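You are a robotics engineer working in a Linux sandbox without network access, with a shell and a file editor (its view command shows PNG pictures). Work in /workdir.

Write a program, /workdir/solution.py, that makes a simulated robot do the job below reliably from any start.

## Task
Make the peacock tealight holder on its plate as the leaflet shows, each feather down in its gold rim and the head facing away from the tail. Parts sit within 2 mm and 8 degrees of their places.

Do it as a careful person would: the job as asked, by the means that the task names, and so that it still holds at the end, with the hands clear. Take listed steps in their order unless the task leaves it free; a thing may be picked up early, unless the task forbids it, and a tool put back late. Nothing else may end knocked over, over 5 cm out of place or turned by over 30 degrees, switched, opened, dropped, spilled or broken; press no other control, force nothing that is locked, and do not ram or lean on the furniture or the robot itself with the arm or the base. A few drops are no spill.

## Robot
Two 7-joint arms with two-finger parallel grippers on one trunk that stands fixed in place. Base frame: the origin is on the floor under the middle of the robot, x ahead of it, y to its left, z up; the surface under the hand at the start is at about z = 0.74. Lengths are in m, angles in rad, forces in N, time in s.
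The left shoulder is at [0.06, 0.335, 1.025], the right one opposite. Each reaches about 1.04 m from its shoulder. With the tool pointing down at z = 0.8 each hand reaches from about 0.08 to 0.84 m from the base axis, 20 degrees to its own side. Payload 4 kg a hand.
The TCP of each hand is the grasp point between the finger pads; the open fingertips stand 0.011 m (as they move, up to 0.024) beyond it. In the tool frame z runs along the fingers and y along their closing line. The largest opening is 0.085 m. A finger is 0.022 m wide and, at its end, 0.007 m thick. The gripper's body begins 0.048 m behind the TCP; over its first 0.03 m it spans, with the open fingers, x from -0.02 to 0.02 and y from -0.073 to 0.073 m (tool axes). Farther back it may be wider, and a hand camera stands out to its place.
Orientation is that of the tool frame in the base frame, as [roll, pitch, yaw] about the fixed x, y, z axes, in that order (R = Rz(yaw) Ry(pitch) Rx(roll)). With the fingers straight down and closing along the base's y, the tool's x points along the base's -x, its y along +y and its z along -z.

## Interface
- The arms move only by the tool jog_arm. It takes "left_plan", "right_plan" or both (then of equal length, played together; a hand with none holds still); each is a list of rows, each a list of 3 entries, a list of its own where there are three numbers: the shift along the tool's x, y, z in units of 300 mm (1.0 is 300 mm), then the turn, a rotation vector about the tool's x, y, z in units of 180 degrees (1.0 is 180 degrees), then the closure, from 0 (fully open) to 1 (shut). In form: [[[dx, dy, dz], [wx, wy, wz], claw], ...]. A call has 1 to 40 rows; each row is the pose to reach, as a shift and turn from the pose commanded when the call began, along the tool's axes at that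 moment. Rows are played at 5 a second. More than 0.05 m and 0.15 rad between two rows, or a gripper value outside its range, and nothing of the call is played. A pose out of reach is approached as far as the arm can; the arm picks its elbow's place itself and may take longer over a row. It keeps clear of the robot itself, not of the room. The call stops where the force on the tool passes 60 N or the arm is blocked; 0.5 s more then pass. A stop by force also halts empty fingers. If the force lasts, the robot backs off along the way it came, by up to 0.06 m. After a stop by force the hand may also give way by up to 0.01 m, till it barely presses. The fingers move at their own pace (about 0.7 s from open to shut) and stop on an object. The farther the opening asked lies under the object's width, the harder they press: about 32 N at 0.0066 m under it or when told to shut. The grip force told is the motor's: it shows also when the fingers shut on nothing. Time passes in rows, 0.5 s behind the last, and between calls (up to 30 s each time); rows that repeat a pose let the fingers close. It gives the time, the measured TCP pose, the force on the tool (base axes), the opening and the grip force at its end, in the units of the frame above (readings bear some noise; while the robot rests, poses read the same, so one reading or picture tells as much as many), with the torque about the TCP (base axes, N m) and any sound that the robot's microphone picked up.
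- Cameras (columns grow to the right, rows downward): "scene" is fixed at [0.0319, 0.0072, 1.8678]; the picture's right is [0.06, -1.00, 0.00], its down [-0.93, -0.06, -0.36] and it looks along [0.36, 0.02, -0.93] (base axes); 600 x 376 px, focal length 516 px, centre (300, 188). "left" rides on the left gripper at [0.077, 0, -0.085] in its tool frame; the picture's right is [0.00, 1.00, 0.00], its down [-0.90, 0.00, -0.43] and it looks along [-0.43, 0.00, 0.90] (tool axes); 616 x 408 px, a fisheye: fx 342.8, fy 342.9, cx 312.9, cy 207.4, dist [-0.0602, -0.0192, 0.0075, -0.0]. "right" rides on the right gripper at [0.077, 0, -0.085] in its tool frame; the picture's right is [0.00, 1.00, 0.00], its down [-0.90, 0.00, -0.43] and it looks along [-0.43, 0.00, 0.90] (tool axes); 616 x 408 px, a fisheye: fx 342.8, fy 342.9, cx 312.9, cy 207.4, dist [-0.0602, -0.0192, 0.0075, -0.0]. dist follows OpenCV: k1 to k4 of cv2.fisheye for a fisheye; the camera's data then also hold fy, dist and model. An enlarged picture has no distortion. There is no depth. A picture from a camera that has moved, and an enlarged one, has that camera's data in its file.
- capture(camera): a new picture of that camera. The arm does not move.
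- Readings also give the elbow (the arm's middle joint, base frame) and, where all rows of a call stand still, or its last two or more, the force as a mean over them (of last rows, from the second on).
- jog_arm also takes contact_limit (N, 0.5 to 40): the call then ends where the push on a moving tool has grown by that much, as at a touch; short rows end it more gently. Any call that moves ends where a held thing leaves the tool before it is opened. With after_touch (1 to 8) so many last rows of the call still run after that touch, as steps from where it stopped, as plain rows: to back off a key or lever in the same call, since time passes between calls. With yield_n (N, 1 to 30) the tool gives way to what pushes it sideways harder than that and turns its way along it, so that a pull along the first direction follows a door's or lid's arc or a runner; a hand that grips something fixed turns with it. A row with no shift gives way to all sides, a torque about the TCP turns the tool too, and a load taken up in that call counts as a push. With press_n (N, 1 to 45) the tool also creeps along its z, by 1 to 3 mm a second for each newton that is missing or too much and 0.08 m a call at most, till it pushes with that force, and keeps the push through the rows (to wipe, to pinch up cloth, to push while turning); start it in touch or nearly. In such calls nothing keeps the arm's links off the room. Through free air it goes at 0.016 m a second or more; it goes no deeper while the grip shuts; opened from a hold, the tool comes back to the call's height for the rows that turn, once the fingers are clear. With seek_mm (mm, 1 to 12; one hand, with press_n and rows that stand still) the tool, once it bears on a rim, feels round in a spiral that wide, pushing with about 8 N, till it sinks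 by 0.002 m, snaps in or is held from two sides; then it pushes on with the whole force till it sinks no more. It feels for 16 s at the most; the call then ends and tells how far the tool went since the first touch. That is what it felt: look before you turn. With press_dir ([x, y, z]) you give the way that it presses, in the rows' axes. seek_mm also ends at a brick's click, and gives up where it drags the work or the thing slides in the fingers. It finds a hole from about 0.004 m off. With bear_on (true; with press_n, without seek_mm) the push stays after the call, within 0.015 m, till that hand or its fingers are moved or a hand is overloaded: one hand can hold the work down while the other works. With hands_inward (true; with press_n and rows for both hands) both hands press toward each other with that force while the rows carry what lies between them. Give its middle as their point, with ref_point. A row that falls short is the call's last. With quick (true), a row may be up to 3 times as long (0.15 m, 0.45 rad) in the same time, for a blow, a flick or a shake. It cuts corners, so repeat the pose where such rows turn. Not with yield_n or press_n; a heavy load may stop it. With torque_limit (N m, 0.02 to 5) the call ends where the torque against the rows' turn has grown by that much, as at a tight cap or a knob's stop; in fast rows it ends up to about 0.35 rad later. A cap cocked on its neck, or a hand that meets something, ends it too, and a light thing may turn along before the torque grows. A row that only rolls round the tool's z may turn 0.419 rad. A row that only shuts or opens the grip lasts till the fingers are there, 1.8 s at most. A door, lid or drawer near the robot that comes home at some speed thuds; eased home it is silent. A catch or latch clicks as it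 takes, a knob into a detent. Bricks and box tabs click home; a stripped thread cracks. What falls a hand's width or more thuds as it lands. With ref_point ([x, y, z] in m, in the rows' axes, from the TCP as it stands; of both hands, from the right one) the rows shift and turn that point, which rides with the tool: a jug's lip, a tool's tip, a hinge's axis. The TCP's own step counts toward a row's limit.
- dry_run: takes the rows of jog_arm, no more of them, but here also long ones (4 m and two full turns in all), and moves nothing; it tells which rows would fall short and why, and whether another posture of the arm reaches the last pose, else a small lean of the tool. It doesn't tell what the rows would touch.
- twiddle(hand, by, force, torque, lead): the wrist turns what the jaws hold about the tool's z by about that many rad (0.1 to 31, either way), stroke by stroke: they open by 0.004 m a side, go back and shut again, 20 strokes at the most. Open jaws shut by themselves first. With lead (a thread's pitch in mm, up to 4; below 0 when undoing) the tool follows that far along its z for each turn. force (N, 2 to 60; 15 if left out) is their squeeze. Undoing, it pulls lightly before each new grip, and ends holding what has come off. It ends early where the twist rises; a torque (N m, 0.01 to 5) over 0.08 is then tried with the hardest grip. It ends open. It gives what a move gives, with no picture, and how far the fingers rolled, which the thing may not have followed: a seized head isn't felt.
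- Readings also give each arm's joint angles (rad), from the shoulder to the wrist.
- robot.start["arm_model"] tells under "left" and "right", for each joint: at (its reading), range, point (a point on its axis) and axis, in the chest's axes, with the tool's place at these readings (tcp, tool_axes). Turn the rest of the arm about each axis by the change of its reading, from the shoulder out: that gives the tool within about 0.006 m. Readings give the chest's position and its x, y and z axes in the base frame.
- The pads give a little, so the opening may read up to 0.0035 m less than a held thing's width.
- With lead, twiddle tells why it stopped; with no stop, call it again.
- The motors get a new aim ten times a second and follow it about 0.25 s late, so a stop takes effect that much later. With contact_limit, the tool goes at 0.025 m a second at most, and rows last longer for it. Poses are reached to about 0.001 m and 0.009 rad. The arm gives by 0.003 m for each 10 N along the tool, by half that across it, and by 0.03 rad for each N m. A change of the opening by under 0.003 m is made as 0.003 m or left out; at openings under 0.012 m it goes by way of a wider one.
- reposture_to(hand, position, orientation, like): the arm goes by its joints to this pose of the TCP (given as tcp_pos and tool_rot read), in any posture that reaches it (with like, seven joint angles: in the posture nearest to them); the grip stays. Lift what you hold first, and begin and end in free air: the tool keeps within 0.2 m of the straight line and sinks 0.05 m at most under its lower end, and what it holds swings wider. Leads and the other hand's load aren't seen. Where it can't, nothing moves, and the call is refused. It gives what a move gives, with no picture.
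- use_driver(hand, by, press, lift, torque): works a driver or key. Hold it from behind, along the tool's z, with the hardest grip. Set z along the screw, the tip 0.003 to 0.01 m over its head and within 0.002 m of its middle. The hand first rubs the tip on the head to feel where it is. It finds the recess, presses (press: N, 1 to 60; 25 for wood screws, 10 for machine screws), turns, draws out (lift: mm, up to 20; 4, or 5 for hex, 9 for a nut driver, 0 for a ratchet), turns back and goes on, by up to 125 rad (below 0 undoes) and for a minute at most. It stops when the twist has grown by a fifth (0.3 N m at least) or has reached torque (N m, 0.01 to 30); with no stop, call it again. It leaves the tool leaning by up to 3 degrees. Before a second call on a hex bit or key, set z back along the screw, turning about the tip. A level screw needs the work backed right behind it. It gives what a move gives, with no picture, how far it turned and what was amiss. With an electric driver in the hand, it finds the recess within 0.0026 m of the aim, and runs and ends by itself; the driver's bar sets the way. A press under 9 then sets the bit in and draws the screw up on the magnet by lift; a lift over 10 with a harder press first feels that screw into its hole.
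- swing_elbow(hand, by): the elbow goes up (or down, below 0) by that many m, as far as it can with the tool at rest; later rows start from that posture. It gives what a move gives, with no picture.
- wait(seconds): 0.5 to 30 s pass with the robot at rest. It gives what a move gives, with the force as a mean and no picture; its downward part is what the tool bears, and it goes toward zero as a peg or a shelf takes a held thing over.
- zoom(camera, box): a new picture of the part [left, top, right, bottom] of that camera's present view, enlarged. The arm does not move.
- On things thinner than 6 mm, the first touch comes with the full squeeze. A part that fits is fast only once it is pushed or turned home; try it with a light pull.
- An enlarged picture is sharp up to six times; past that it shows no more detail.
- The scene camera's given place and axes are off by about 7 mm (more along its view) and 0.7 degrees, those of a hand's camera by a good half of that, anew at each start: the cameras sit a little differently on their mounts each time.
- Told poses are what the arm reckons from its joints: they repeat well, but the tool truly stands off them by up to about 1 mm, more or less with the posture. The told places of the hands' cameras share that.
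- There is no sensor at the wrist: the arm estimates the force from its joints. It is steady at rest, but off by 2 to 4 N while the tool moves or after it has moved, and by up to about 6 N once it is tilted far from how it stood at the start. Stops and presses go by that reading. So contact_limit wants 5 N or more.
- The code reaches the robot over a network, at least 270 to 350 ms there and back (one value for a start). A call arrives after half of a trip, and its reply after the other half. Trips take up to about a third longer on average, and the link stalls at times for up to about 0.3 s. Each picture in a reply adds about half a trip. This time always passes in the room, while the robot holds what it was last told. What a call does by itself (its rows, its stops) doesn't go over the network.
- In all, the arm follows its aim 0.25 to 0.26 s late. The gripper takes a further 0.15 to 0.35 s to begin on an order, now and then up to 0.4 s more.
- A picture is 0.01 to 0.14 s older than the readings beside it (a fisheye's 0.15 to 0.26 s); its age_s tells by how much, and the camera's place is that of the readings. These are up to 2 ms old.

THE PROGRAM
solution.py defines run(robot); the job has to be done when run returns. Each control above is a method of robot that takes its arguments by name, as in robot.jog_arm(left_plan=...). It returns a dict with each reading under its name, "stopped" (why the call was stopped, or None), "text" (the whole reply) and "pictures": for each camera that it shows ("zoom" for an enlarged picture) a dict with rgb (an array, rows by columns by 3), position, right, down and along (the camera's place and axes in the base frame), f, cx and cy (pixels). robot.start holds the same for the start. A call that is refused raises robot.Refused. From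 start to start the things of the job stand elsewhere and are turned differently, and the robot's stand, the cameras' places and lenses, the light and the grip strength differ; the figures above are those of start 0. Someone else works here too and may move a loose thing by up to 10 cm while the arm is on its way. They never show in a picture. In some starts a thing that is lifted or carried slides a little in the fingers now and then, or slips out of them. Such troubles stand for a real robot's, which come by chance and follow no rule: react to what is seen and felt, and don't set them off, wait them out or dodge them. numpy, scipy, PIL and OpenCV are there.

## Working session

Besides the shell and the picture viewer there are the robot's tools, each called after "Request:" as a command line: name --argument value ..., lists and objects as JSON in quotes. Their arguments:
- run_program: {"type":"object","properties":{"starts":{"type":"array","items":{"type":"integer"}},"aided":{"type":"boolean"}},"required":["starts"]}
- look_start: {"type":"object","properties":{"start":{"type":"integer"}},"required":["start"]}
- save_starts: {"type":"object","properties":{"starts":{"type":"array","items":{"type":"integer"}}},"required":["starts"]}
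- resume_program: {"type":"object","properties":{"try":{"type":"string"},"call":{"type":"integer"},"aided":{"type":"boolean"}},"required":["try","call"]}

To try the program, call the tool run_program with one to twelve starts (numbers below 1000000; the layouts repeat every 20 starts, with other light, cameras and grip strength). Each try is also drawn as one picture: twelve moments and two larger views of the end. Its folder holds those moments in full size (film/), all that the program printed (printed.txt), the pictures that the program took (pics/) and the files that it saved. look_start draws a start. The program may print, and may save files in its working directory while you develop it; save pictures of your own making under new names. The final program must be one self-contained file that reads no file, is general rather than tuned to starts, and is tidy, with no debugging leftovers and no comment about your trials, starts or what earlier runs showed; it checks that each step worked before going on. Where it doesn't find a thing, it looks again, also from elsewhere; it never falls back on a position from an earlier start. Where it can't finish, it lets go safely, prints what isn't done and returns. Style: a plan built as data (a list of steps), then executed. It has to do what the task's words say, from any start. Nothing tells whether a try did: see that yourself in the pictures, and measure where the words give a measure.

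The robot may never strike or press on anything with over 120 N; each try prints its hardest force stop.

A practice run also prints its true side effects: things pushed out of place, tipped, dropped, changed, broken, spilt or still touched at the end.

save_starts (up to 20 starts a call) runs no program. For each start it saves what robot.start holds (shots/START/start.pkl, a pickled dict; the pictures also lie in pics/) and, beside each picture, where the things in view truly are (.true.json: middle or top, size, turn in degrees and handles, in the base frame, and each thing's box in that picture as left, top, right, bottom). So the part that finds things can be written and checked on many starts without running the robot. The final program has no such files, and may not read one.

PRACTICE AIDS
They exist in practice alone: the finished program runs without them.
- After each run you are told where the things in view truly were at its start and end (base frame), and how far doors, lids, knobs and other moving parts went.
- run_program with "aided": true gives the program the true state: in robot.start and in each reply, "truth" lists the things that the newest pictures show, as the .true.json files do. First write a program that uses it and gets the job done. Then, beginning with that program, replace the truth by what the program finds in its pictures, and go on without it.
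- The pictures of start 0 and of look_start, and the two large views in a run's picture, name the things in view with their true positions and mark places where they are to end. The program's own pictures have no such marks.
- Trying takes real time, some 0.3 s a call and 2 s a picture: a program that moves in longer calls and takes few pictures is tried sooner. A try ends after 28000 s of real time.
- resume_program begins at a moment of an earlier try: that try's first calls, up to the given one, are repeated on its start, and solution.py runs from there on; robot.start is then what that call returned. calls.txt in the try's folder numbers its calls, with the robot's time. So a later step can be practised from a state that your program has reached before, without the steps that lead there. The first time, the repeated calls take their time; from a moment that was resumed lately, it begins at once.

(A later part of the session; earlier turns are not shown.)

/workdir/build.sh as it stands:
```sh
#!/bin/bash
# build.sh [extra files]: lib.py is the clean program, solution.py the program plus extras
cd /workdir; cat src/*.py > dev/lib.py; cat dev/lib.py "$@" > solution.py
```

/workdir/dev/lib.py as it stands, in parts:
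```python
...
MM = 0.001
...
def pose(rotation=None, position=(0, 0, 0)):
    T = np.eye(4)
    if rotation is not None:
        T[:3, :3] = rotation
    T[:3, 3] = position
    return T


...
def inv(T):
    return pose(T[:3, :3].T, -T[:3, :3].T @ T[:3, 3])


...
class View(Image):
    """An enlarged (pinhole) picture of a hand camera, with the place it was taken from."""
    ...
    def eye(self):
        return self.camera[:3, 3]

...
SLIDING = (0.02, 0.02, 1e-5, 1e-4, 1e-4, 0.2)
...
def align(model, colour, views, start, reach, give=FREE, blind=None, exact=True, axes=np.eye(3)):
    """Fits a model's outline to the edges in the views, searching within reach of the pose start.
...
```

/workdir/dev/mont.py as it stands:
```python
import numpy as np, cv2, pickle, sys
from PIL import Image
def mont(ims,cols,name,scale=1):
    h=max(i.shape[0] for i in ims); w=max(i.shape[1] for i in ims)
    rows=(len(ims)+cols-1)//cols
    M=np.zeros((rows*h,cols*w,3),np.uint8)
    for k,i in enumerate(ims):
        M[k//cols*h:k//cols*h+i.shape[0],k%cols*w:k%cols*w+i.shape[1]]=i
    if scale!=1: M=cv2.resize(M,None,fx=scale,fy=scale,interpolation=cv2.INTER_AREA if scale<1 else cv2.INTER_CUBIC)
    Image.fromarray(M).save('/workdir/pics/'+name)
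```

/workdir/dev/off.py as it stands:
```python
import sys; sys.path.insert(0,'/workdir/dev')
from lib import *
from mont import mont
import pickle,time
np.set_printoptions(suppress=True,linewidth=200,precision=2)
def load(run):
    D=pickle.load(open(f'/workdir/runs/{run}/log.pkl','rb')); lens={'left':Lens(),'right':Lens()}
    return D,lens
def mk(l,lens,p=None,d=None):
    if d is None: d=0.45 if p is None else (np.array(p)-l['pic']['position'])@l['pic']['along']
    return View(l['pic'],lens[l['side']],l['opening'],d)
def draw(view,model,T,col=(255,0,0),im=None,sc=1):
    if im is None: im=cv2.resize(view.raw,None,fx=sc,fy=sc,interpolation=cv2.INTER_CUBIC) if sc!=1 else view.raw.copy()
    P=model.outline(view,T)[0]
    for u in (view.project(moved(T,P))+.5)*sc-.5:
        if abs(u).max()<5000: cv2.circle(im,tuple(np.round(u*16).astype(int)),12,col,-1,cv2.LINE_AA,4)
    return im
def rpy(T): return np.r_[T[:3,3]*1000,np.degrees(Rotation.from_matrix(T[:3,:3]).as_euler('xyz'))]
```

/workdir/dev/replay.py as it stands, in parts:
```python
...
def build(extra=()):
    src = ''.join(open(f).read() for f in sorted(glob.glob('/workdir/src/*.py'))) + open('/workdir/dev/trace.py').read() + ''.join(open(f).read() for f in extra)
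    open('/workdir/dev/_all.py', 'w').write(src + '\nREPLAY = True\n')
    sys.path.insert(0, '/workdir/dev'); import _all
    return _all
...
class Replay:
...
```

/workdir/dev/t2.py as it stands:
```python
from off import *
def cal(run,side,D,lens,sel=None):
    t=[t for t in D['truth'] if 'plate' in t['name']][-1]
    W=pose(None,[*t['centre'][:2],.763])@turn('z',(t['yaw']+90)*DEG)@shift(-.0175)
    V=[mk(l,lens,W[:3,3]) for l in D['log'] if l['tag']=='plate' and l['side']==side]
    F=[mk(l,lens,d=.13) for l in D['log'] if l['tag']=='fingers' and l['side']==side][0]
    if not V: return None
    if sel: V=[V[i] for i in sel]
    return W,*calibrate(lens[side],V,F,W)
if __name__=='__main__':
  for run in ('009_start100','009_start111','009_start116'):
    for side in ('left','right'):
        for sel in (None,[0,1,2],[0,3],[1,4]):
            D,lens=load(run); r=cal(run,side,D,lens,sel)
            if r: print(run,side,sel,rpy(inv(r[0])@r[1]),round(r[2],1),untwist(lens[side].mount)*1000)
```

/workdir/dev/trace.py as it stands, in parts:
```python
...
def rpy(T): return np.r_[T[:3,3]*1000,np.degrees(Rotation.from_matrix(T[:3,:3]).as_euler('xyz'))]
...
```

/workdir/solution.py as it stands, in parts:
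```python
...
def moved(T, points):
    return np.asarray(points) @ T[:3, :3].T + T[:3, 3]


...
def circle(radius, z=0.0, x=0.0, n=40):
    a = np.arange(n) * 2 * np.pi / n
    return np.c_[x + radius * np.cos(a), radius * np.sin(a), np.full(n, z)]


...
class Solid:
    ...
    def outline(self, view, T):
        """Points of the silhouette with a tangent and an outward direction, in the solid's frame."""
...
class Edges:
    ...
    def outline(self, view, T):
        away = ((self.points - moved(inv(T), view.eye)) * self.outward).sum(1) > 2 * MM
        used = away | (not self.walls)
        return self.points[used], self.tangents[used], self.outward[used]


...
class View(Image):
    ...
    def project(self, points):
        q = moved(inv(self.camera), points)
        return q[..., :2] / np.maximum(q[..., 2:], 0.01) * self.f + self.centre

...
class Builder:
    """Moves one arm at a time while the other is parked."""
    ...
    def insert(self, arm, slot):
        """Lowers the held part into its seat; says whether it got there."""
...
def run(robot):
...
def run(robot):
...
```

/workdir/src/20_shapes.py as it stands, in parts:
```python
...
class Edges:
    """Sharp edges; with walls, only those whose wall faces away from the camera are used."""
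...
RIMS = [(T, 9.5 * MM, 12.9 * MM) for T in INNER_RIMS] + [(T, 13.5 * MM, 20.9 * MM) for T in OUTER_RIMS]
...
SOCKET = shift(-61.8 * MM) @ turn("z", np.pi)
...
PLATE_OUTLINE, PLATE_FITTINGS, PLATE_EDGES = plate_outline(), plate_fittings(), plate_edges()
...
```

```bash
cd /workdir; cut -c1-230 runs/011_start1/trace.txt | head -150
```

```text
[  21     66] survey plate [ 392. -176.  763.    0.    0.    0.] mat [ 393.2 -176.6  751.    -0.    -0.    -0.2] leaflet [ 613.8 -148.7  740.     0.    -0.    -6.2] grey [array([174., 164., 141.]), array([151., 141., 119.])]
      small green feather [332.8 208.4 747. ] s0.80 n5
      small green feather [340.9  75.9 758. ] s0.80 n6
      small green feather [338.6  11.  758. ] s0.80 n7
      small green feather [249.4 123.2 758. ] s0.80 n5
      small green feather [271.9 -64.7 758. ] s0.80 n6
      large teal feather [533.2   2.8 758. ] s0.80 n7
      large teal feather [489.7  93.3 758. ] s0.80 n7
      large teal feather [425.  217.9 747. ] s0.80 n6
      large teal feather [267.9 -10.1 758. ] s0.80 n6
      large blue feather [557.4  65.6 747. ] s0.80 n6
      large blue feather [404.5  -4.7 758. ] s0.80 n7
      large blue feather [278.6 221.4 747. ] s0.80 n5
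      purple bangle [ 241.7 -163.5  758. ] s0.80 n3
      candle cup [ 334.9 -373.7  758. ] s0.80 n4
      gold bangle [ 253.9 -284.   758. ] s0.80 n3
      tealight [ 585.1 -436.7  747. ] s0.80 n4
      wooden stand [ 496.8 -460.9  758. ] s0.80 n5
      peacock head [ 389.3 -450.4  758. ] s0.80 n4
      purple bangle [ 450.1 -540.9  747. ] s0.80 n4
      tealight [ 342.7 -376.2  758. ] s0.80 n1
      wooden stand [ 394.4 -457.   758. ] s0.80 n2
      large blue feather [ 424.3 -506.   758. ] s0.80 n1 
[  28     97] calibrate [ 393.7 -174.9  763.5    0.     0.    -0. ] misfit 1.7 mount [ 0.3 -2.6  6.6  4.1  2.2 -3.2] 
[  37    151] calibrate [ 395.  -175.   762.6    0.     0.    -0.1] misfit 1.2 mount [ 0.7  0.5  0.9  1.8  4.9 -4.2] 
[  44    167] examine right peacock head [ 389.3 -450.4  758. ] s0.80 n4 -> peacock head [ 392.7 -452.2  751.1   -0.    -0.   127.9] s0.78 n1 
[  49    176] examine right small green feather [271.9 -64.7 758. ] s0.80 n6 -> small green feather [272.2 -67.2 751.1   0.    0.  159.9] s0.99 n1 
[  49    176] choose_grasp right w16 gap3.5 lean0 cost-1.8 [  0.    0.   28.7 180.    0.  180. ] tool [272.2 -67.2 779.8 180.   -0.  -20.1] 
[  56    194] pick pre s1.00/99 d[-0.3  0.1  0.   0.  -0.  -0.2] opening 14.8 load [  0.3   0.   28.6 180.    0.  180. ] 
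[  57    194] measure_load firm s0.95/38 d[-0.1 -0.1 -0.   0.   0.  -1.1] slid s0.93/39 d[ 1.6 -0.2 -2.   0.1 -3.9 -0.7] 
[  60    199] measure_load firm s0.93/38 d[ 0.  -0.  -0.   0.   0.   0.1] slid s0.95/40 d[ 1.9 -0.1 -2.3  0.1 -3.5  0.5] 
[  60    199] track_plate True s0.88/221 d[-0.7  0.2 -0.  -0.   0.   0. ] 
[  60    199] line_up True off [-0.1 -0.4 28.5 -0.  -0.2  0.2] aim-tcp [ 0.2 -0.1 -0.5] 
[  61    199] measure_load firm s0.85/35 d[ 0. -0. -0.  0.  0. -0.] slid s0.88/37 d[ 1.9 -0.  -2.3  0.1 -3.3  0.4] 
[  61    199] track_plate True s0.88/222 d[ 0.1  0.  -0.  -0.   0.   0. ] 
[  63    202] measure_load firm s0.79/31 d[-0.  -0.  -0.  -0.   0.   0.3] slid s0.81/34 d[ 1.9 -0.  -2.2  0.1 -3.7  0.4] 
[  63    202] track_plate True s0.85/152 d[ 0.1  0.4  0.  -0.  -0.   0. ] 
[  65    204] measure_load firm s0.76/31 d[ 0.  -0.  -0.   0.   0.  -0.1] slid s0.83/35 d[ 1.7 -0.  -2.1  0.1 -3.4  0.1] 
[  65    204] track_plate True s0.86/155 d[ 0.1 -0.   0.  -0.  -0.  -0. ] 
[  67    206] measure_load firm s0.85/34 d[-0.  -0.1 -0.   0.   0.   0.4] slid s0.83/35 d[ 1.7 -0.  -2.   0.1 -3.2  0.3] 
[  67    206] track_plate True s0.84/152 d[-0.1 -0.5 -0.   0.   0.  -0. ] 
[  67    206] line_up True off [-0.4 -0.7  5.7 -0.  -0.2  0.7] aim-tcp [-0.2  0.  -0.4] 
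[  68    208] STOPPED jog_arm stopped in row 5 (right hand): the force on the tool changed by as much as was asked; the commanded pose now lies on the row's line, as far along as the tool got
[  68    208] insert True off [-0.3 -0.4 -0.3 -0.  -0.2  0.6] force [-0.7 -0.1 -0.3] 
[  75    218] track_plate True s0.72/450 d[-0.4 -0.5  0.  -0.  -0.   0.1] 
[  75    218] inspect small green feather in inner rim 1: False  0.85 0.83 0.84 0.72 0.71 0.72 
[  75    218] attempt TROUBLE it does not sit right
[  80    223] examine right small green feather [ 412.6 -239.7  765.5  -11.8    4.4  103.5] s0.72 n1 -> small green feather [ 412.8 -239.9  766.3  -12.5    6.7  104.1] s0.68 n1 
[  80    223] choose_grasp left w16 gap3.5 lean0 cost0.9 [  0.    0.   29.7 180.    0.  180. ] tool [ 405.7 -238.2  795.1 -167.5   -6.7  -75.9] 
[  89    255] pick pre s0.64/54 d[-1.8 -0.1 -0.2  0.5  1.  -4.2] opening 14.0 load [  0.6   0.   29.6 180.    0.  180. ] 
[  90    255] measure_load firm s0.68/23 d[ 1.5  0.1  0.  -0.  -0.   2. ] slid s0.89/34 d[ 4.9  0.1 -4.4 -0.  -9.   0.2] 
[  92    258] measure_load firm s0.86/31 d[ 0.1  0.1 -0.  -0.   0.  -0.1] slid s0.90/37 d[ 0.6  0.1 -1.2  0.  -0.3 -0.4] 
[  92    258] track_plate False s0.55/109 d[ 1.6  0.3 -0.   0.   0.   0. ] 
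[  92    258] line_up False off [-0.1 -0.5 28.8  0.  -0.2 -0.2] aim-tcp [-0.7  0.1 -0.8] 
[  96    266] track_plate True s0.96/657 d[ 3.5  1.1 -0.  -0.   0.   0. ] 
[  96    266] refind_plate [ 395.5 -174.9  763.1   -0.     0.     0. ] 
[  98    274] measure_load firm s0.85/29 d[ 0.   0.  -0.  -0.   0.  -0.3] slid s0.89/34 d[ 0.6  0.  -1.3  0.  -0.  -1. ] 
[  98    274] track_plate True s0.68/133 d[ 0.3 -0.5 -0.   0.   0.  -0. ] 
[  98    274] line_up True off [ 0.7  0.7 27.5 -0.   0.1 -0.6] aim-tcp [ 0.6 -0.   0.5] 
[  99    274] measure_load firm s0.85/29 d[-0.   0.  -0.  -0.   0.  -0.3] slid s0.89/33 d[ 0.5  0.  -1.2  0.  -0.  -0.6] 
[  99    274] track_plate True s0.64/126 d[-0.  0. -0.  0.  0. -0.] 
[ 101    277] measure_load firm s0.82/28 d[ 0.  -0.  -0.   0.   0.   0.2] slid s0.97/36 d[ 0.9 -0.1 -1.4  0.1 -4.  -0.2] 
[ 101    277] track_plate False s0.57/99 d[ 0.   0.2 -0.   0.   0.  -0. ] 
[ 101    277] line_up False off [ 1.   0.3  6.9  0.  -0.   0.3] aim-tcp [-0.1 -0.4 -0.1] 
[ 105    286] track_plate True s0.97/665 d[ 3.3  1.  -0.  -0.   0.   0. ] 
[ 105    286] refind_plate [ 395.3 -175.   763.1   -0.     0.     0. ] 
[ 107    294] measure_load firm s0.85/29 d[-0.  -0.  -0.   0.   0.  -0.2] slid s0.95/35 d[ 0.7 -0.  -1.3  0.1 -1.6 -0.8] 
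[ 107    294] track_plate True s0.62/124 d[ 0.3 -0.4 -0.   0.   0.  -0. ] 
[ 107    294] line_up True off [ 0.1  0.5 28.1 -0.2 -0.  -0.5] aim-tcp [ 0.3  0.4 -0.1] 
[ 108    294] measure_load firm s0.79/26 d[ 0.  0. -0. -0.  0.  0.] slid s0.95/35 d[ 0.7  0.  -1.3  0.  -0.7 -0.6] 
[ 108    294] track_plate True s0.65/129 d[-0.1 -0.  -0.   0.   0.   0. ] 
[ 110    297] measure_load firm s0.89/31 d[-0.1 -0.   0.   0.  -0.   0.3] slid s0.91/32 d[-0.  -0.   0.1  0.1 -1.7  0.4] 
[ 110    297] track_plate True s0.65/113 d[ 0.4  0.1 -0.   0.   0.  -0.1] 
[ 112    299] measure_load firm s0.94/33 d[ 0.  -0.   0.   0.  -0.  -0.1] slid s0.92/33 d[ 0.2 -0.   0.   0.1 -2.9  0.1] 
[ 112    299] track_plate False s0.56/96 d[-0.2 -0.1 -0.   0.   0.  -0.1] 
[ 112    299] line_up False off [ 0.3  1.1  6.7  0.  -0.1  0.1] aim-tcp [ 0.1  0.2 -0.5] 
[ 116    307] track_plate True s0.97/666 d[ 3.3  1.1 -0.  -0.   0.   0. ] 
[ 116    307] refind_plate [ 395.3 -174.9  763.1   -0.     0.     0. ] 
[ 118    316] measure_load firm s0.94/33 d[ 0.   0.  -0.   0.  -0.  -0.2] slid s0.94/34 d[ 0.4  0.  -0.5  0.1 -2.7 -0.3] 
[ 118    316] track_plate True s0.68/136 d[ 0.5 -0.3 -0.   0.   0.  -0. ] 
[ 118    316] line_up True off [ 0.3  0.6 28.3 -0.2  0.2 -0.4] aim-tcp [ 0.3  0.1 -0.3] 
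[ 119    316] measure_load firm s0.86/30 d[ 0.   0.   0.   0.  -0.  -0.1] slid s0.92/33 d[ 0.4  0.  -0.5  0.1 -3.3 -0.2] 
[ 119    316] track_plate True s0.68/135 d[-0.  -0.2 -0.   0.   0.   0.1] 
[ 121    318] measure_load firm s0.94/33 d[-0.1 -0.   0.   0.  -0.  -0. ] slid s0.92/33 d[ 0.1  0.   0.   0.1 -3.   0. ] 
[ 121    318] track_plate False s0.57/100 d[ 0.2  0.2 -0.   0.   0.  -0.2] 
[ 121    318] line_up False off [ 0.4  0.3  6.2 -0.2  0.   0.3] aim-tcp [-0.  -0.1  0.1] 
[ 125    327] track_plate True s0.97/667 d[ 3.1  0.8 -0.  -0.   0.  -0. ] 
[ 125    327] refind_plate [ 395.1 -175.2  763.1   -0.     0.    -0. ] 
[ 125    327] insert False off [  51.2  -56.3  207.1    0.5   -9.5 -106.4] force [ 1.3 -0.8 -0.5] (3.5s)
[ 130    339] lay_down small green feather [ 311.3 -290.5  751.5   -0.1   -0.2   -1.3] s0.80 n2 
[ 130    339] attempt ==== small green feather in inner rim 1 False (5.3s)
[ 136    345] examine left small green feather [ 311.3 -290.5  751.5   -0.1   -0.2   -1.3] s0.80 n2 -> small green feather [ 310.6 -288.7  751.1    0.    -0.     1.9] s1.00 n1 
[ 141    351] examine left gold bangle [ 254.3 -281.6  758.1] s0.80 n6 -> gold bangle [ 254.4 -282.   751.1    0.    -0.     0.1] s0.83 n1 
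[ 141    351] choose_grasp left w16 gap3.5 lean0 cost-1.8 [  0.    0.   28.7 180.    0.  180. ] tool [ 310.6 -288.7  779.8  180.     0.  -178.1] 
[ 148    365] pick pre s0.99/98 d[-0.4  0.3 -0.  -0.   0.   0.1] opening 15.2 load [ -0.1   0.   28.8 180.    0.  180. ] 
[ 149    365] measure_load firm s0.67/28 d[-0.2 -0.  -0.  -0.   0.   0.6] slid s0.93/40 d[ 2.3 -0.1 -3.5  0.1 -4.3 -0.8] 
[ 152    372] measure_load firm s0.84/37 d[ 0.  -0.  -0.   0.   0.   0.3] slid s0.89/39 d[ 0.4  0.  -0.7 -0.   0.4  0.3] 
[ 152    372] track_plate True s0.67/138 d[ 0.6 -0.  -0.   0.   0.   0.1] 
[ 152    372] line_up True off [-0.6  0.4 29.2  0.  -0.   0.1] aim-tcp [-0.5  0.7 -1.2] 
[ 153    372] measure_load firm s0.84/36 d[-0.  -0.  -0.   0.   0.  -0.1] slid s0.84/37 d[ 0.5  0.  -0.9  0.  -0.3 -0.1] 
[ 153    372] track_plate True s0.65/133 d[-0.1 -0.2 -0.   0.   0.   0.1] 
[ 155    375] measure_load firm s0.81/35 d[ 0.   0.  -0.  -0.   0.   0.1] slid s0.82/36 d[ 0.3 -0.  -0.6 -0.   0.2  0.1] 
[ 155    375] track_plate True s0.74/128 d[ 0.2  0.3 -0.   0.   0.  -0.2] 
[ 157    377] measure_load firm s0.74/32 d[-0.  -0.  -0.   0.   0.   0.1] slid s0.75/33 d[ 0.7 -0.  -1.   0.  -1.6 -0.1] 
[ 157    377] track_plate False s0.53/93 d[ 0.1 -0.5 -0.   0.   0.  -0.1] 
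[ 157    377] line_up False off [ 1.2  1.1  5.6  0.1 -0.3  0.3] aim-tcp [ 0.4 -0.5  0. ] 
[ 161    386] track_plate True s0.96/670 d[ 3.5  1.1 -0.  -0.   0.   0. ] 
[ 161    386] refind_plate [ 395.5 -174.9  763.1   -0.     0.     0. ] 
[ 163    394] measure_load firm s0.82/36 d[ 0.1  0.  -0.  -0.   0.  -0. ] slid s0.84/36 d[ 0.5  0.  -0.8 -0.   0.  -0.1] 
[ 163    394] track_plate True s0.72/147 d[ 0.5 -0.3 -0.   0.   0.  -0. ] 
[ 163    394] line_up True off [ 0.4  0.4 27.8 -0.2  0.1 -0. ] aim-tcp [0.1 0.  0.2] 
[ 164    394] measure_load firm s0.84/37 d[-0.  -0.  -0.   0.   0.  -0.1] slid s0.84/36 d[ 0.4 -0.  -0.7  0.   0.  -0. ] 
[ 164    394] track_plate True s0.66/135 d[-0.2 -0.1 -0.   0.   0.   0.1] 
[ 166    397] measure_load firm s0.77/33 d[-0.  -0.  -0.   0.   0.   0.2] slid s0.77/33 d[ 0.5  0.  -0.9  0.  -1.   0. ] 
[ 166    397] track_plate False s0.54/94 d[ 0.1 -0.3 -0.   0.   0.  -0.1] 
[ 166    397] line_up False off [ 0.5  1.2  6.6 -0.2  0.1  0.4] aim-tcp [ 0.5  0.1 -0.6] 
[ 170    406] track_plate True s0.97/666 d[ 3.3  0.8 -0.  -0.   0.   0. ] 
[ 170    406] refind_plate [ 395.3 -175.2  763.1   -0.     0.     0. ] 
[ 172    414] measure_load firm s0.84/36 d[ 0.1  0.  -0.  -0.   0.  -0. ] slid s0.81/35 d[ 0.7  0.  -1.   0.  -0.7 -0.2] 
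[ 172    414] track_plate True s0.70/143 d[ 0.6  0.  -0.   0.   0.  -0. ] 
[ 172    414] line_up True off [ 0.2  0.6 27.9 -0.1 -0.2 -0.3] aim-tcp [0.  0.1 0.1] 
[ 173    414] measure_load firm s0.86/38 d[-0.   0.  -0.  -0.   0.  -0.2] slid s0.91/39 d[ 0.4  0.  -0.7 -0.   0.5 -0.2] 
[ 173    414] track_plate True s0.65/131 d[-0.3 -0.3 -0.   0.   0.   0.2] 
[ 175    417] measure_load firm s0.77/33 d[-0.  -0.  -0.   0.   0.   0.1] slid s0.77/34 d[ 0.7 -0.  -1.   0.  -1.2  0. ] 
[ 175    417] track_plate False s0.53/92 d[ 0.4  0.2 -0.   0.   0.  -0.2] 
[ 175    417] line_up False off [ 0.2  1.1  6.4 -0.1 -0.1  0.5] aim-tcp [ 0.4  0.3 -0. ] 
[ 179    425] track_plate True s0.97/668 d[ 3.5  1.  -0.  -0.   0.   0. ] 
[ 179    425] refind_plate [ 395.5 -175.   763.1   -0.     0.     0. ] 
[ 181    433] measure_load firm s0.84/36 d[ 0.1  0.  -0.  -0.   0.  -0.2] slid s0.86/38 d[ 0.5  0.1 -0.8 -0.   0.4 -0.3] 
[ 181    433] track_plate False s0.59/120 d[-0.4 -1.2 -0.   0.   0.   0.4] 
[ 181    433] line_up False off [ 0.4  0.2 27.9  0.2  0.1 -0.3] aim-tcp [ 0.2 -0.3  0.1] 
[ 185    442] track_plate True s0.97/665 d[ 3.3  1.1 -0.  -0.   0.   0. ] 
[ 185    442] refind_plate [ 395.3 -174.9  763.1   -0.     0.     0. ] 
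[ 185    442] insert False off [  51.3  -53.3  210.3   -0.1   -4.5 -105.5] force [1.4 0.3 0.1] (3.1s)
[ 190    454] lay_down small green feather [ 321.6 -309.8  751.1   -0.     0.1   -0.8] s0.80 n2 
[ 190    454] attempt ==== small green feather in inner rim 1 False (5.7s)
```

```bash
cd /workdir && cat > dev/dbg.py <<'E'
"""Replays a try with the program that made it and keeps every align call: A = [(call, args, kwargs, fit)]."""
import sys, importlib.util, pickle; sys.path.insert(0,'/workdir/dev')
from replay import *
from mont import mont
def load(run, stop=10**9, current=False, extra=()):
    if current: M = build(extra)
    else:
        spec = importlib.util.spec_from_file_location('old', f'/workdir/runs/{run}/solution.py'); M = importlib.util.module_from_spec(spec); sys.modules['old']=M; spec.loader.exec_module(M); M.REPLAY = True
    R = Replay(run, stop); A = []; B = []
    f = M.align
    def g(*a, **k):
        r = f(*a, **k); bl = k.get('blind') or (a[6] if len(a) > 6 else None)
        A.append(dict(call=R.i, model=a[0], colour=a[1], views=a[2], start=a[3], args=a, kw=k, fit=r, masks=[bl(v) if bl else None for v in a[2]], who=sys._getframe(1).f_code.co_name)); return r
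    M.align = g
    init = M.Builder.__init__
    def keep(s, r): init(s, r); B.append(s)
    M.Builder.__init__ = keep
    try: M.run(R)
    except End as e: print('replay:', e)
    M.align = f
    return M, R, A, B[0]
def overlay(M, a, i=0, T=None, model=None, gain=1.0, sc=1, crop=None):
    v = a['views'][i]; T = a['fit'].pose if T is None else T
    im = np.clip(255*(v.raw/255.)**(1/gain), 0, 255).astype(np.uint8)
    if a['masks'][i] is not None: im[a['masks'][i]] = im[a['masks'][i]]*0.7+(0, 0, 60)
    u = v.project(M.moved(T, (model or a['model']).outline(v, T)[0]))
    if crop:
        c = np.round(np.median(u, 0)).astype(int); x0, y0 = np.maximum(c-crop, 0); im = im[y0:y0+2*crop, x0:x0+2*crop]; u = u-(x0, y0)
    im = cv2.resize(im, None, fx=sc, fy=sc, interpolation=cv2.INTER_CUBIC) if sc != 1 else im.copy()
    for p in (u+.5)*sc-.5:
        if abs(p).max() < 5000: cv2.circle(im, tuple(np.round(p*16).astype(int)), 14, (0, 255, 255) if a['colour'] in ('shine', 'gold') else (255, 255, 0), -1, cv2.LINE_AA, 4)
    cv2.putText(im, f"{a['call']} {a['fit'].support:.2f}", (3, 16), 0, 0.55, (255, 255, 255), 2)
    return im
E
cat > dev/v2.py <<'E'
from dbg import *
M,R,A,B=load('011_start1',160)
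g=lambda c,w:[a for a in A if a['call']==c and a['who']==w]
ims=[overlay(M,g(57,'measure_load')[0],gain=1.8),overlay(M,g(149,'measure_load')[0],gain=1.8),overlay(M,g(157,'track_plate')[0],gain=1.3)]
a=g(75,'fit_part')[0]
ims+=[overlay(M,a,0,gain=1.6,sc=4,crop=77),overlay(M,a,1,gain=1.6,sc=4,crop=77),overlay(M,g(75,'track_plate')[0],gain=1.3)]
mont(ims,3,'m.png',0.85)
E
cd dev && time python v2.py
```

```text
small green feather in inner rim 1: it does not sit right
calls 160 sim 386 cpu 20 real 20
replay: end
real	0m21.429s
user	0m20.202s
sys	0m1.492s
```

View /workdir/pics/m.png

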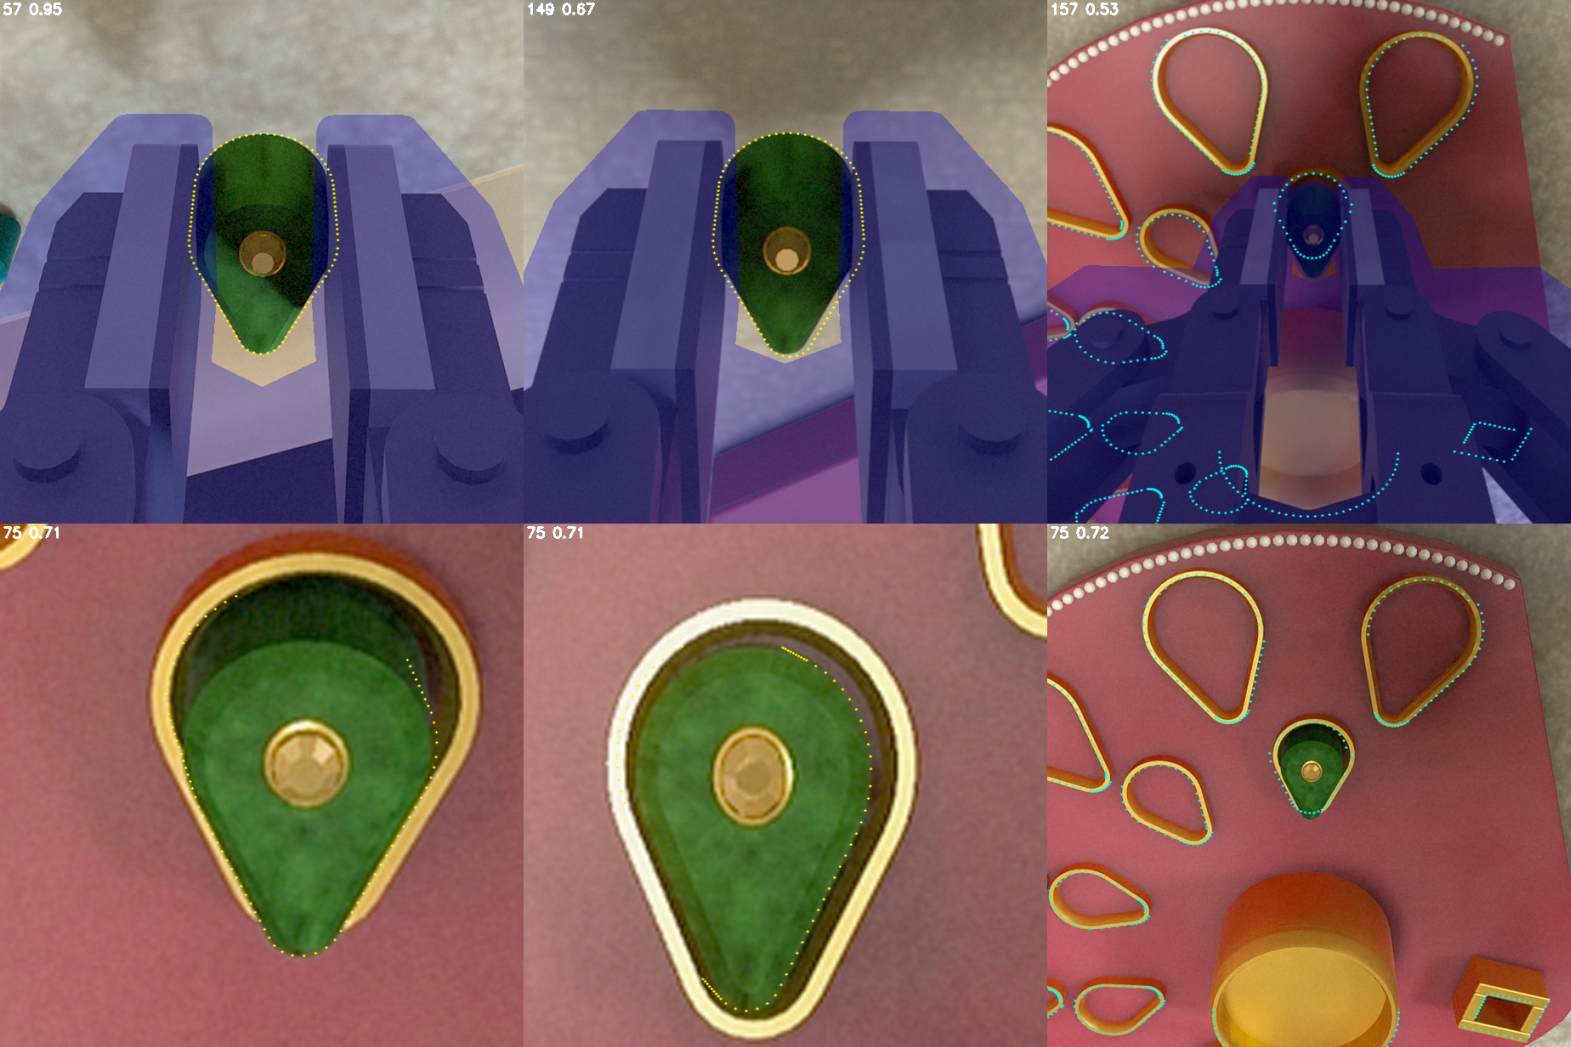

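```bash
cd /workdir && ./build.sh && cat > dev/t10.py <<'E'
from t2 import *
E=PLATE_EDGES
cs=np.array([moved(T,[L*.3,0,0]) for T,r,L in RIMS]+[[0,0,0],SOCKET[:3,3]])
own=np.linalg.norm(E.points[:,None,:2]-cs[None,:,:2],axis=2).argmin(1)
own[E.points[:,2]>.02]=12; own[(E.points[:,2]>.01)&(E.points[:,2]<.02)]=13
res=[[] for _ in cs]
for run in ('009_start100','009_start111','009_start116'):
    D,lens=load(run)
    for side in lens:
        r=cal(run,side,D,lens)
        if not r: continue
        P=r[1]
        for l in D['log']:
            if l['tag']=='plate' and l['side']==side:
                v=mk(l,lens,P[:3,3]); f=align(E,'shine',[v],P,2*MM,blind=View.gripper,exact=False)
                for i in range(14):
                    F=RIMS[i][0] if i<12 else np.eye(4) if i==12 else SOCKET
                    m=own==i; R=F[:3,:3]
                    Ei=Edges(moved(inv(F),E.points[m]),E.tangents[m]@R,E.outward[m]@R,True)
                    g=align(Ei,'shine',[v],f.pose@F,1.5*MM,SLIDING,blind=View.gripper,exact=False)
                    if g.support>.7: res[i].append(rpy(inv(f.pose)@g.pose)[[0,1,5]])
for i,r in enumerate(res):
    r=np.array(r); r[:,2]=(r[:,2]+(0 if i==12 else 0))%360; m=np.median(r,0)
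    print(i,len(r),m,r.std(0),'r %.2f a %.2f'%(np.hypot(*m[:2]),np.degrees(np.arctan2(m[1],m[0]))))
E
cd dev && python t10.py
```

```text
Traceback (most recent call last):
  File "/workdir/dev/t10.py", line 10, in <module>
    r=cal(run,side,D,lens)
  File "/workdir/dev/t2.py", line 9, in cal
    return W,*calibrate(lens[side],V,F,W)
              ~~~~~~~~~^^^^^^^^^^^^^^^^^^
  File "/workdir/dev/lib.py", line 717, in calibrate
    raise Trouble("the plate or the fingers were not seen clearly")
lib.Trouble: the plate or the fingers were not seen clearly
```

```bash
cd /workdir/dev && sed -i "s/        r=cal(run,side,D,lens)/        try: r=cal(run,side,D,lens)\n        except Trouble: continue/" t10.py && python t10.py
```

```text
0 20 [ 16.09 -64.02 104.03] [0.05 0.07 0.29] r 66.02 a -75.89
1 20 [ 52.11 -40.63 141.93] [0.04 0.03 0.3 ] r 66.08 a -37.94
2 20 [ 66.06   0.   179.98] [0.02 0.01 0.2 ] r 66.06 a 0.00
3 20 [ 52.09  40.64 218.05] [0.05 0.03 0.28] r 66.07 a 37.96
4 20 [ 16.07  64.02 256.03] [0.04 0.06 0.27] r 66.01 a 75.91
5 20 [   0.1  -103.97   90.08] [0.04 0.05 0.21] r 103.97 a -89.94
6 20 [ 52.07 -90.05 119.93] [0.05 0.02 0.27] r 104.02 a -59.96
7 20 [ 90.09 -51.98 149.93] [0.05 0.02 0.17] r 104.01 a -29.98
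8 20 [103.95   0.01 180.02] [0.08 0.02 0.16] r 103.95 a 0.00
9 20 [ 90.1   51.98 210.02] [0.06 0.01 0.16] r 104.01 a 29.98
10 20 [ 52.08  90.04 240.01] [0.04 0.03 0.23] r 104.01 a 59.96
11 20 [  0.09 103.97 269.84] [0.03 0.05 0.21] r 103.97 a 89.95
12 20 [  0.03  -0.01 179.03] [  0.05   0.09 179.88] r 0.03 a -20.40
13 20 [-61.91   0.01 179.98] [0.06 0.06 0.09] r 61.91 a 179.99
```

```bash
cd /workdir && grep -v "^      " runs/011_start5/trace.txt | cut -c1-230 | head -40; python - <<'E'
import pickle,numpy as np
np.set_printoptions(suppress=True,precision=2,linewidth=200)
D=pickle.load(open('/workdir/runs/011_start5/log.pkl','rb'))
L=D['log']
for i,(n,k,r) in enumerate(L):
    if isinstance(r,str):
        print(i,n,{a:np.array(b) if a!='hand' else b for a,b in k.items()},r)
        p=[x for x in L[:i] if x[0]!='zoom' and not isinstance(x[2],str)][-1][2]
        print(p['left_tcp_pos'],p['left_tool_rot'],p['left_joint angles'], p['right_tcp_pos'])
print(D['start']['arm_model']['left']['range'])
E
```

```text
[  21     64] survey plate [ 496. -124.  763.    0.    0.    4.] mat [ 495.1 -118.4  751.     0.     0.     0.2] leaflet [ 699.2 -171.1  740.    -0.    -0.    -3.8] grey [array([134., 130., 111.]), array([164., 152., 127.])]
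[  28     95] calibrate [ 495.3 -124.3  764.7    0.     0.    -0.1] misfit 1.4 mount [-0.4 -4.2 -5.8 -4.  -6.9 -1.2] 
[  37    149] calibrate [ 494.5 -125.   762.9    0.     0.     0.1] misfit 0.9 mount [-1.1 -1.   5.8 -0.7 -7.5 -3.6] 
[  44    164] examine right peacock head [ 545.  -430.1  758. ] s0.80 n1 -> peacock head [ 518.2 -386.9  751.8   -0.    -0.  -117.5] s0.68 n1 
[  51    178] examine right small green feather [ 334.8 -191.9  747. ] s0.80 n6 -> small green feather [ 336.7 -196.8  749.   -95.6   24.5  102.1] s0.86 n1 
[  51    178] choose_grasp left w11 gap3.5 lean90 cost30.8 [ -7.5 -25.1  11.1 102.    0.  163.2] tool [ 322.9 -196.6  773.9 -162.8   -7.8  -76.3] 
[  60    205] pick pre s0.62/62 d[-1.1  0.3  1.9 -1.3 -2.7 -0.2] opening 12.1 load [ -7.2 -25.5   5.4  90.    0.  163.2] 
[  66    226] lay_down small green feather [ 418.5 -267.7  764.3] s0.80 n2 
[  66    226] attempt ==== small green feather in inner rim 1 False 
[  73    243] examine left small green feather [ 418.5 -267.7  764.3] s0.80 n2 -> small green feather [ 416.4 -266.   757.3  -84.4   24.3 -102.3] s0.87 n1 
[  73    243] choose_grasp left w11 gap3.5 lean90 cost25.0 [ -8.9 -21.9   5.4  90.    0.  156.8] tool [ 419.4 -267.7  781.3  174.9   -1.3   75.5] 
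[  80    257] pick pre s0.64/70 d[ 0.1 -0.1 -0.5  0.1  0.2 -0. ] opening 11.7 load [ -8.7 -21.3   5.4  90.    0.  156.8] 
[  82    259] REFUSED reposture_to it found no way there; nothing moved
[  82    259] lay_down TROUBLE the left arm cannot go there: it found no way there; nothing moved
[  82    259] attempt TROUBLE the left arm cannot go there: it found no way there; nothing moved
[  83    259] REFUSED reposture_to it found no way there; nothing moved
[  83    259] lay_down TROUBLE the left arm cannot go there: it found no way there; nothing moved
[  96    297] examine right small green feather [ 420.3 -270.5  757.6] s0.80 n2 -> small green feather [ 398.9 -262.4  759.6  -95.9   24.3 -107.1] s0.67 n1 
[  96    297] choose_grasp right w11 gap3.5 lean90 cost25.0 [ -8.9 -21.9   5.4  90.    0.  156.8] tool [ 406.  -265.2  782.6 -174.6   -1.3   75.2] 
[ 103    312] pick pre s0.62/70 d[ 0.5 -0.2  0.2 -1.7 -3.9 -0.3] opening 11.7 load [ -9.  -21.4   5.4  90.    0.  156.8] 
[ 111    334] lay_down small green feather [ 416.5 -271.8  765.7] s0.80 n2 
[ 111    334] attempt ==== small green feather in inner rim 1 False 
81 reposture_to {'hand': 'left', 'position': array([ 0.4 , -0.26,  0.81]), 'like': array([1.37, 0.99, 0.  , 1.51, 1.45, 0.8 , 2.41]), 'orientation': array([ 2.23, -0.  ,  1.32])} it found no way there; nothing moved
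[0.4193, -0.2681, 0.8262] [3.054, -0.019, 1.314] [1.073, 1.114, 0.038, 0.702, 0.042, 1.279, -2.382] [0.3302, -0.5799, 1.0899]
82 reposture_to {'hand': 'left', 'position': array([ 0.4 , -0.26,  0.83]), 'like': array([1.37, 0.95, 0.  , 1.52, 1.41, 0.8 , 2.46]), 'orientation': array([ 2.23, -0.  ,  1.32])} it found no way there; nothing moved
[0.4193, -0.2681, 0.8262] [3.054, -0.019, 1.314] [1.073, 1.114, 0.038, 0.702, 0.042, 1.279, -2.382] [0.3302, -0.5799, 1.0899]
[[-3.05433, 3.05433], [-2.19911, 2.19911], [-3.05433, 3.05433], [0.03491, 2.53073], [-3.05433, 3.05433], [-2.04204, 2.04204], [-3.05433, 3.05433]]
```

```bash
cd /workdir && cat > dev/v2.py <<'E'
from dbg import *
M,R,A,B=load('011_start5',113)
for a in A:
    if a['who']=='fit_part': print(a['call'],len(a['views']),round(a['fit'].support,2),M.rpy(a['fit'].pose))
ims=[]
S=[a for a in A if a['who']=='fit_part' and a['call']>44]
seen={}
for a in S:
    if a['call'] not in seen or a['fit'].support>seen[a['call']]['fit'].support: seen[a['call']]=a
for a in seen.values():
    for i in range(len(a['views'])):
        c=int(0.02/a['views'][i].cell); ims.append(overlay(M,a,i,gain=1.4,crop=c,sc=195/c))
mont(ims,4,'m.png')
E
cd dev && python v2.py
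```

```text
small green feather in inner rim 1: the left arm cannot go there: it found no way there; nothing moved
Not done: small green feather in inner rim 1; large teal feather in outer rim 1; purple bangle at the post's foot; gold bangle halfway up the post; purple bangle at the post's top; candle cup in the post; tealight in the cup; peacock head in its socket
calls 113 sim 349 cpu 12 real 11
43 2 0.42 [ 515.1 -386.   790.4  -43.4  -62.2 -122.2]
43 2 0.38 [ 522.  -386.5  791.5   62.6  -52.5 -104.9]
43 2 0.46 [ 514.6 -384.6  789.4  -80.   -61.  -115.7]
43 2 0.4 [ 522.7 -391.8  800.9  -93.5   54.2   64.2]
43 2 0.68 [ 517.9 -386.8  752.5   -0.5   -0.  -117.5]
43 2 0.48 [ 517.9 -387.8  756.2    0.8   -1.2   67. ]
43 2 0.68 [ 517.9 -386.7  752.5   -0.5   -0.  -117.5]
43 2 0.46 [ 517.7 -388.   756.1    0.9   -0.6   65.9]
48 2 0.86 [ 326.3 -199.5  748.    84.4   24.5  102.1]
48 2 0.86 [ 326.3 -199.5  748.    84.4   24.5  102.1]
48 2 0.59 [ 335.7 -190.8  744.4   85.9  -26.   -76.2]
48 2 0.71 [ 325.  -193.2  744.4  -85.3  -26.4  -79.6]
56 1 0.62 [ 335.2 -198.4  749.   -95.6   24.5  105.1]
72 2 0.87 [ 416.4 -266.   757.3  -84.4   24.3 -102.3]
72 2 0.87 [ 416.4 -266.   757.3  -84.4   24.3 -102.3]
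72 2 0.87 [ 426.8 -268.7  758.2   95.6   24.3 -102.3]
72 2 0.58 [ 414.4 -272.   752.5  101.6  -23.7   71.8]
76 1 0.64 [ 415.9 -266.   757.3  -84.4   24.3 -102.4]
93 2 0.67 [ 398.9 -262.4  759.6  -95.9   24.3 -107.1]
93 2 0.67 [ 409.2 -265.1  758.7   83.9   24.5 -107.1]
93 2 0.57 [ 396.7 -268.4  751.9   89.8  -24.9   75.9]
93 2 0.59 [ 407.4 -271.3  751.5  -85.7  -24.7   72.4]
99 1 0.62 [ 398.9 -262.9  759.6  -95.9   24.3 -102.9]
```

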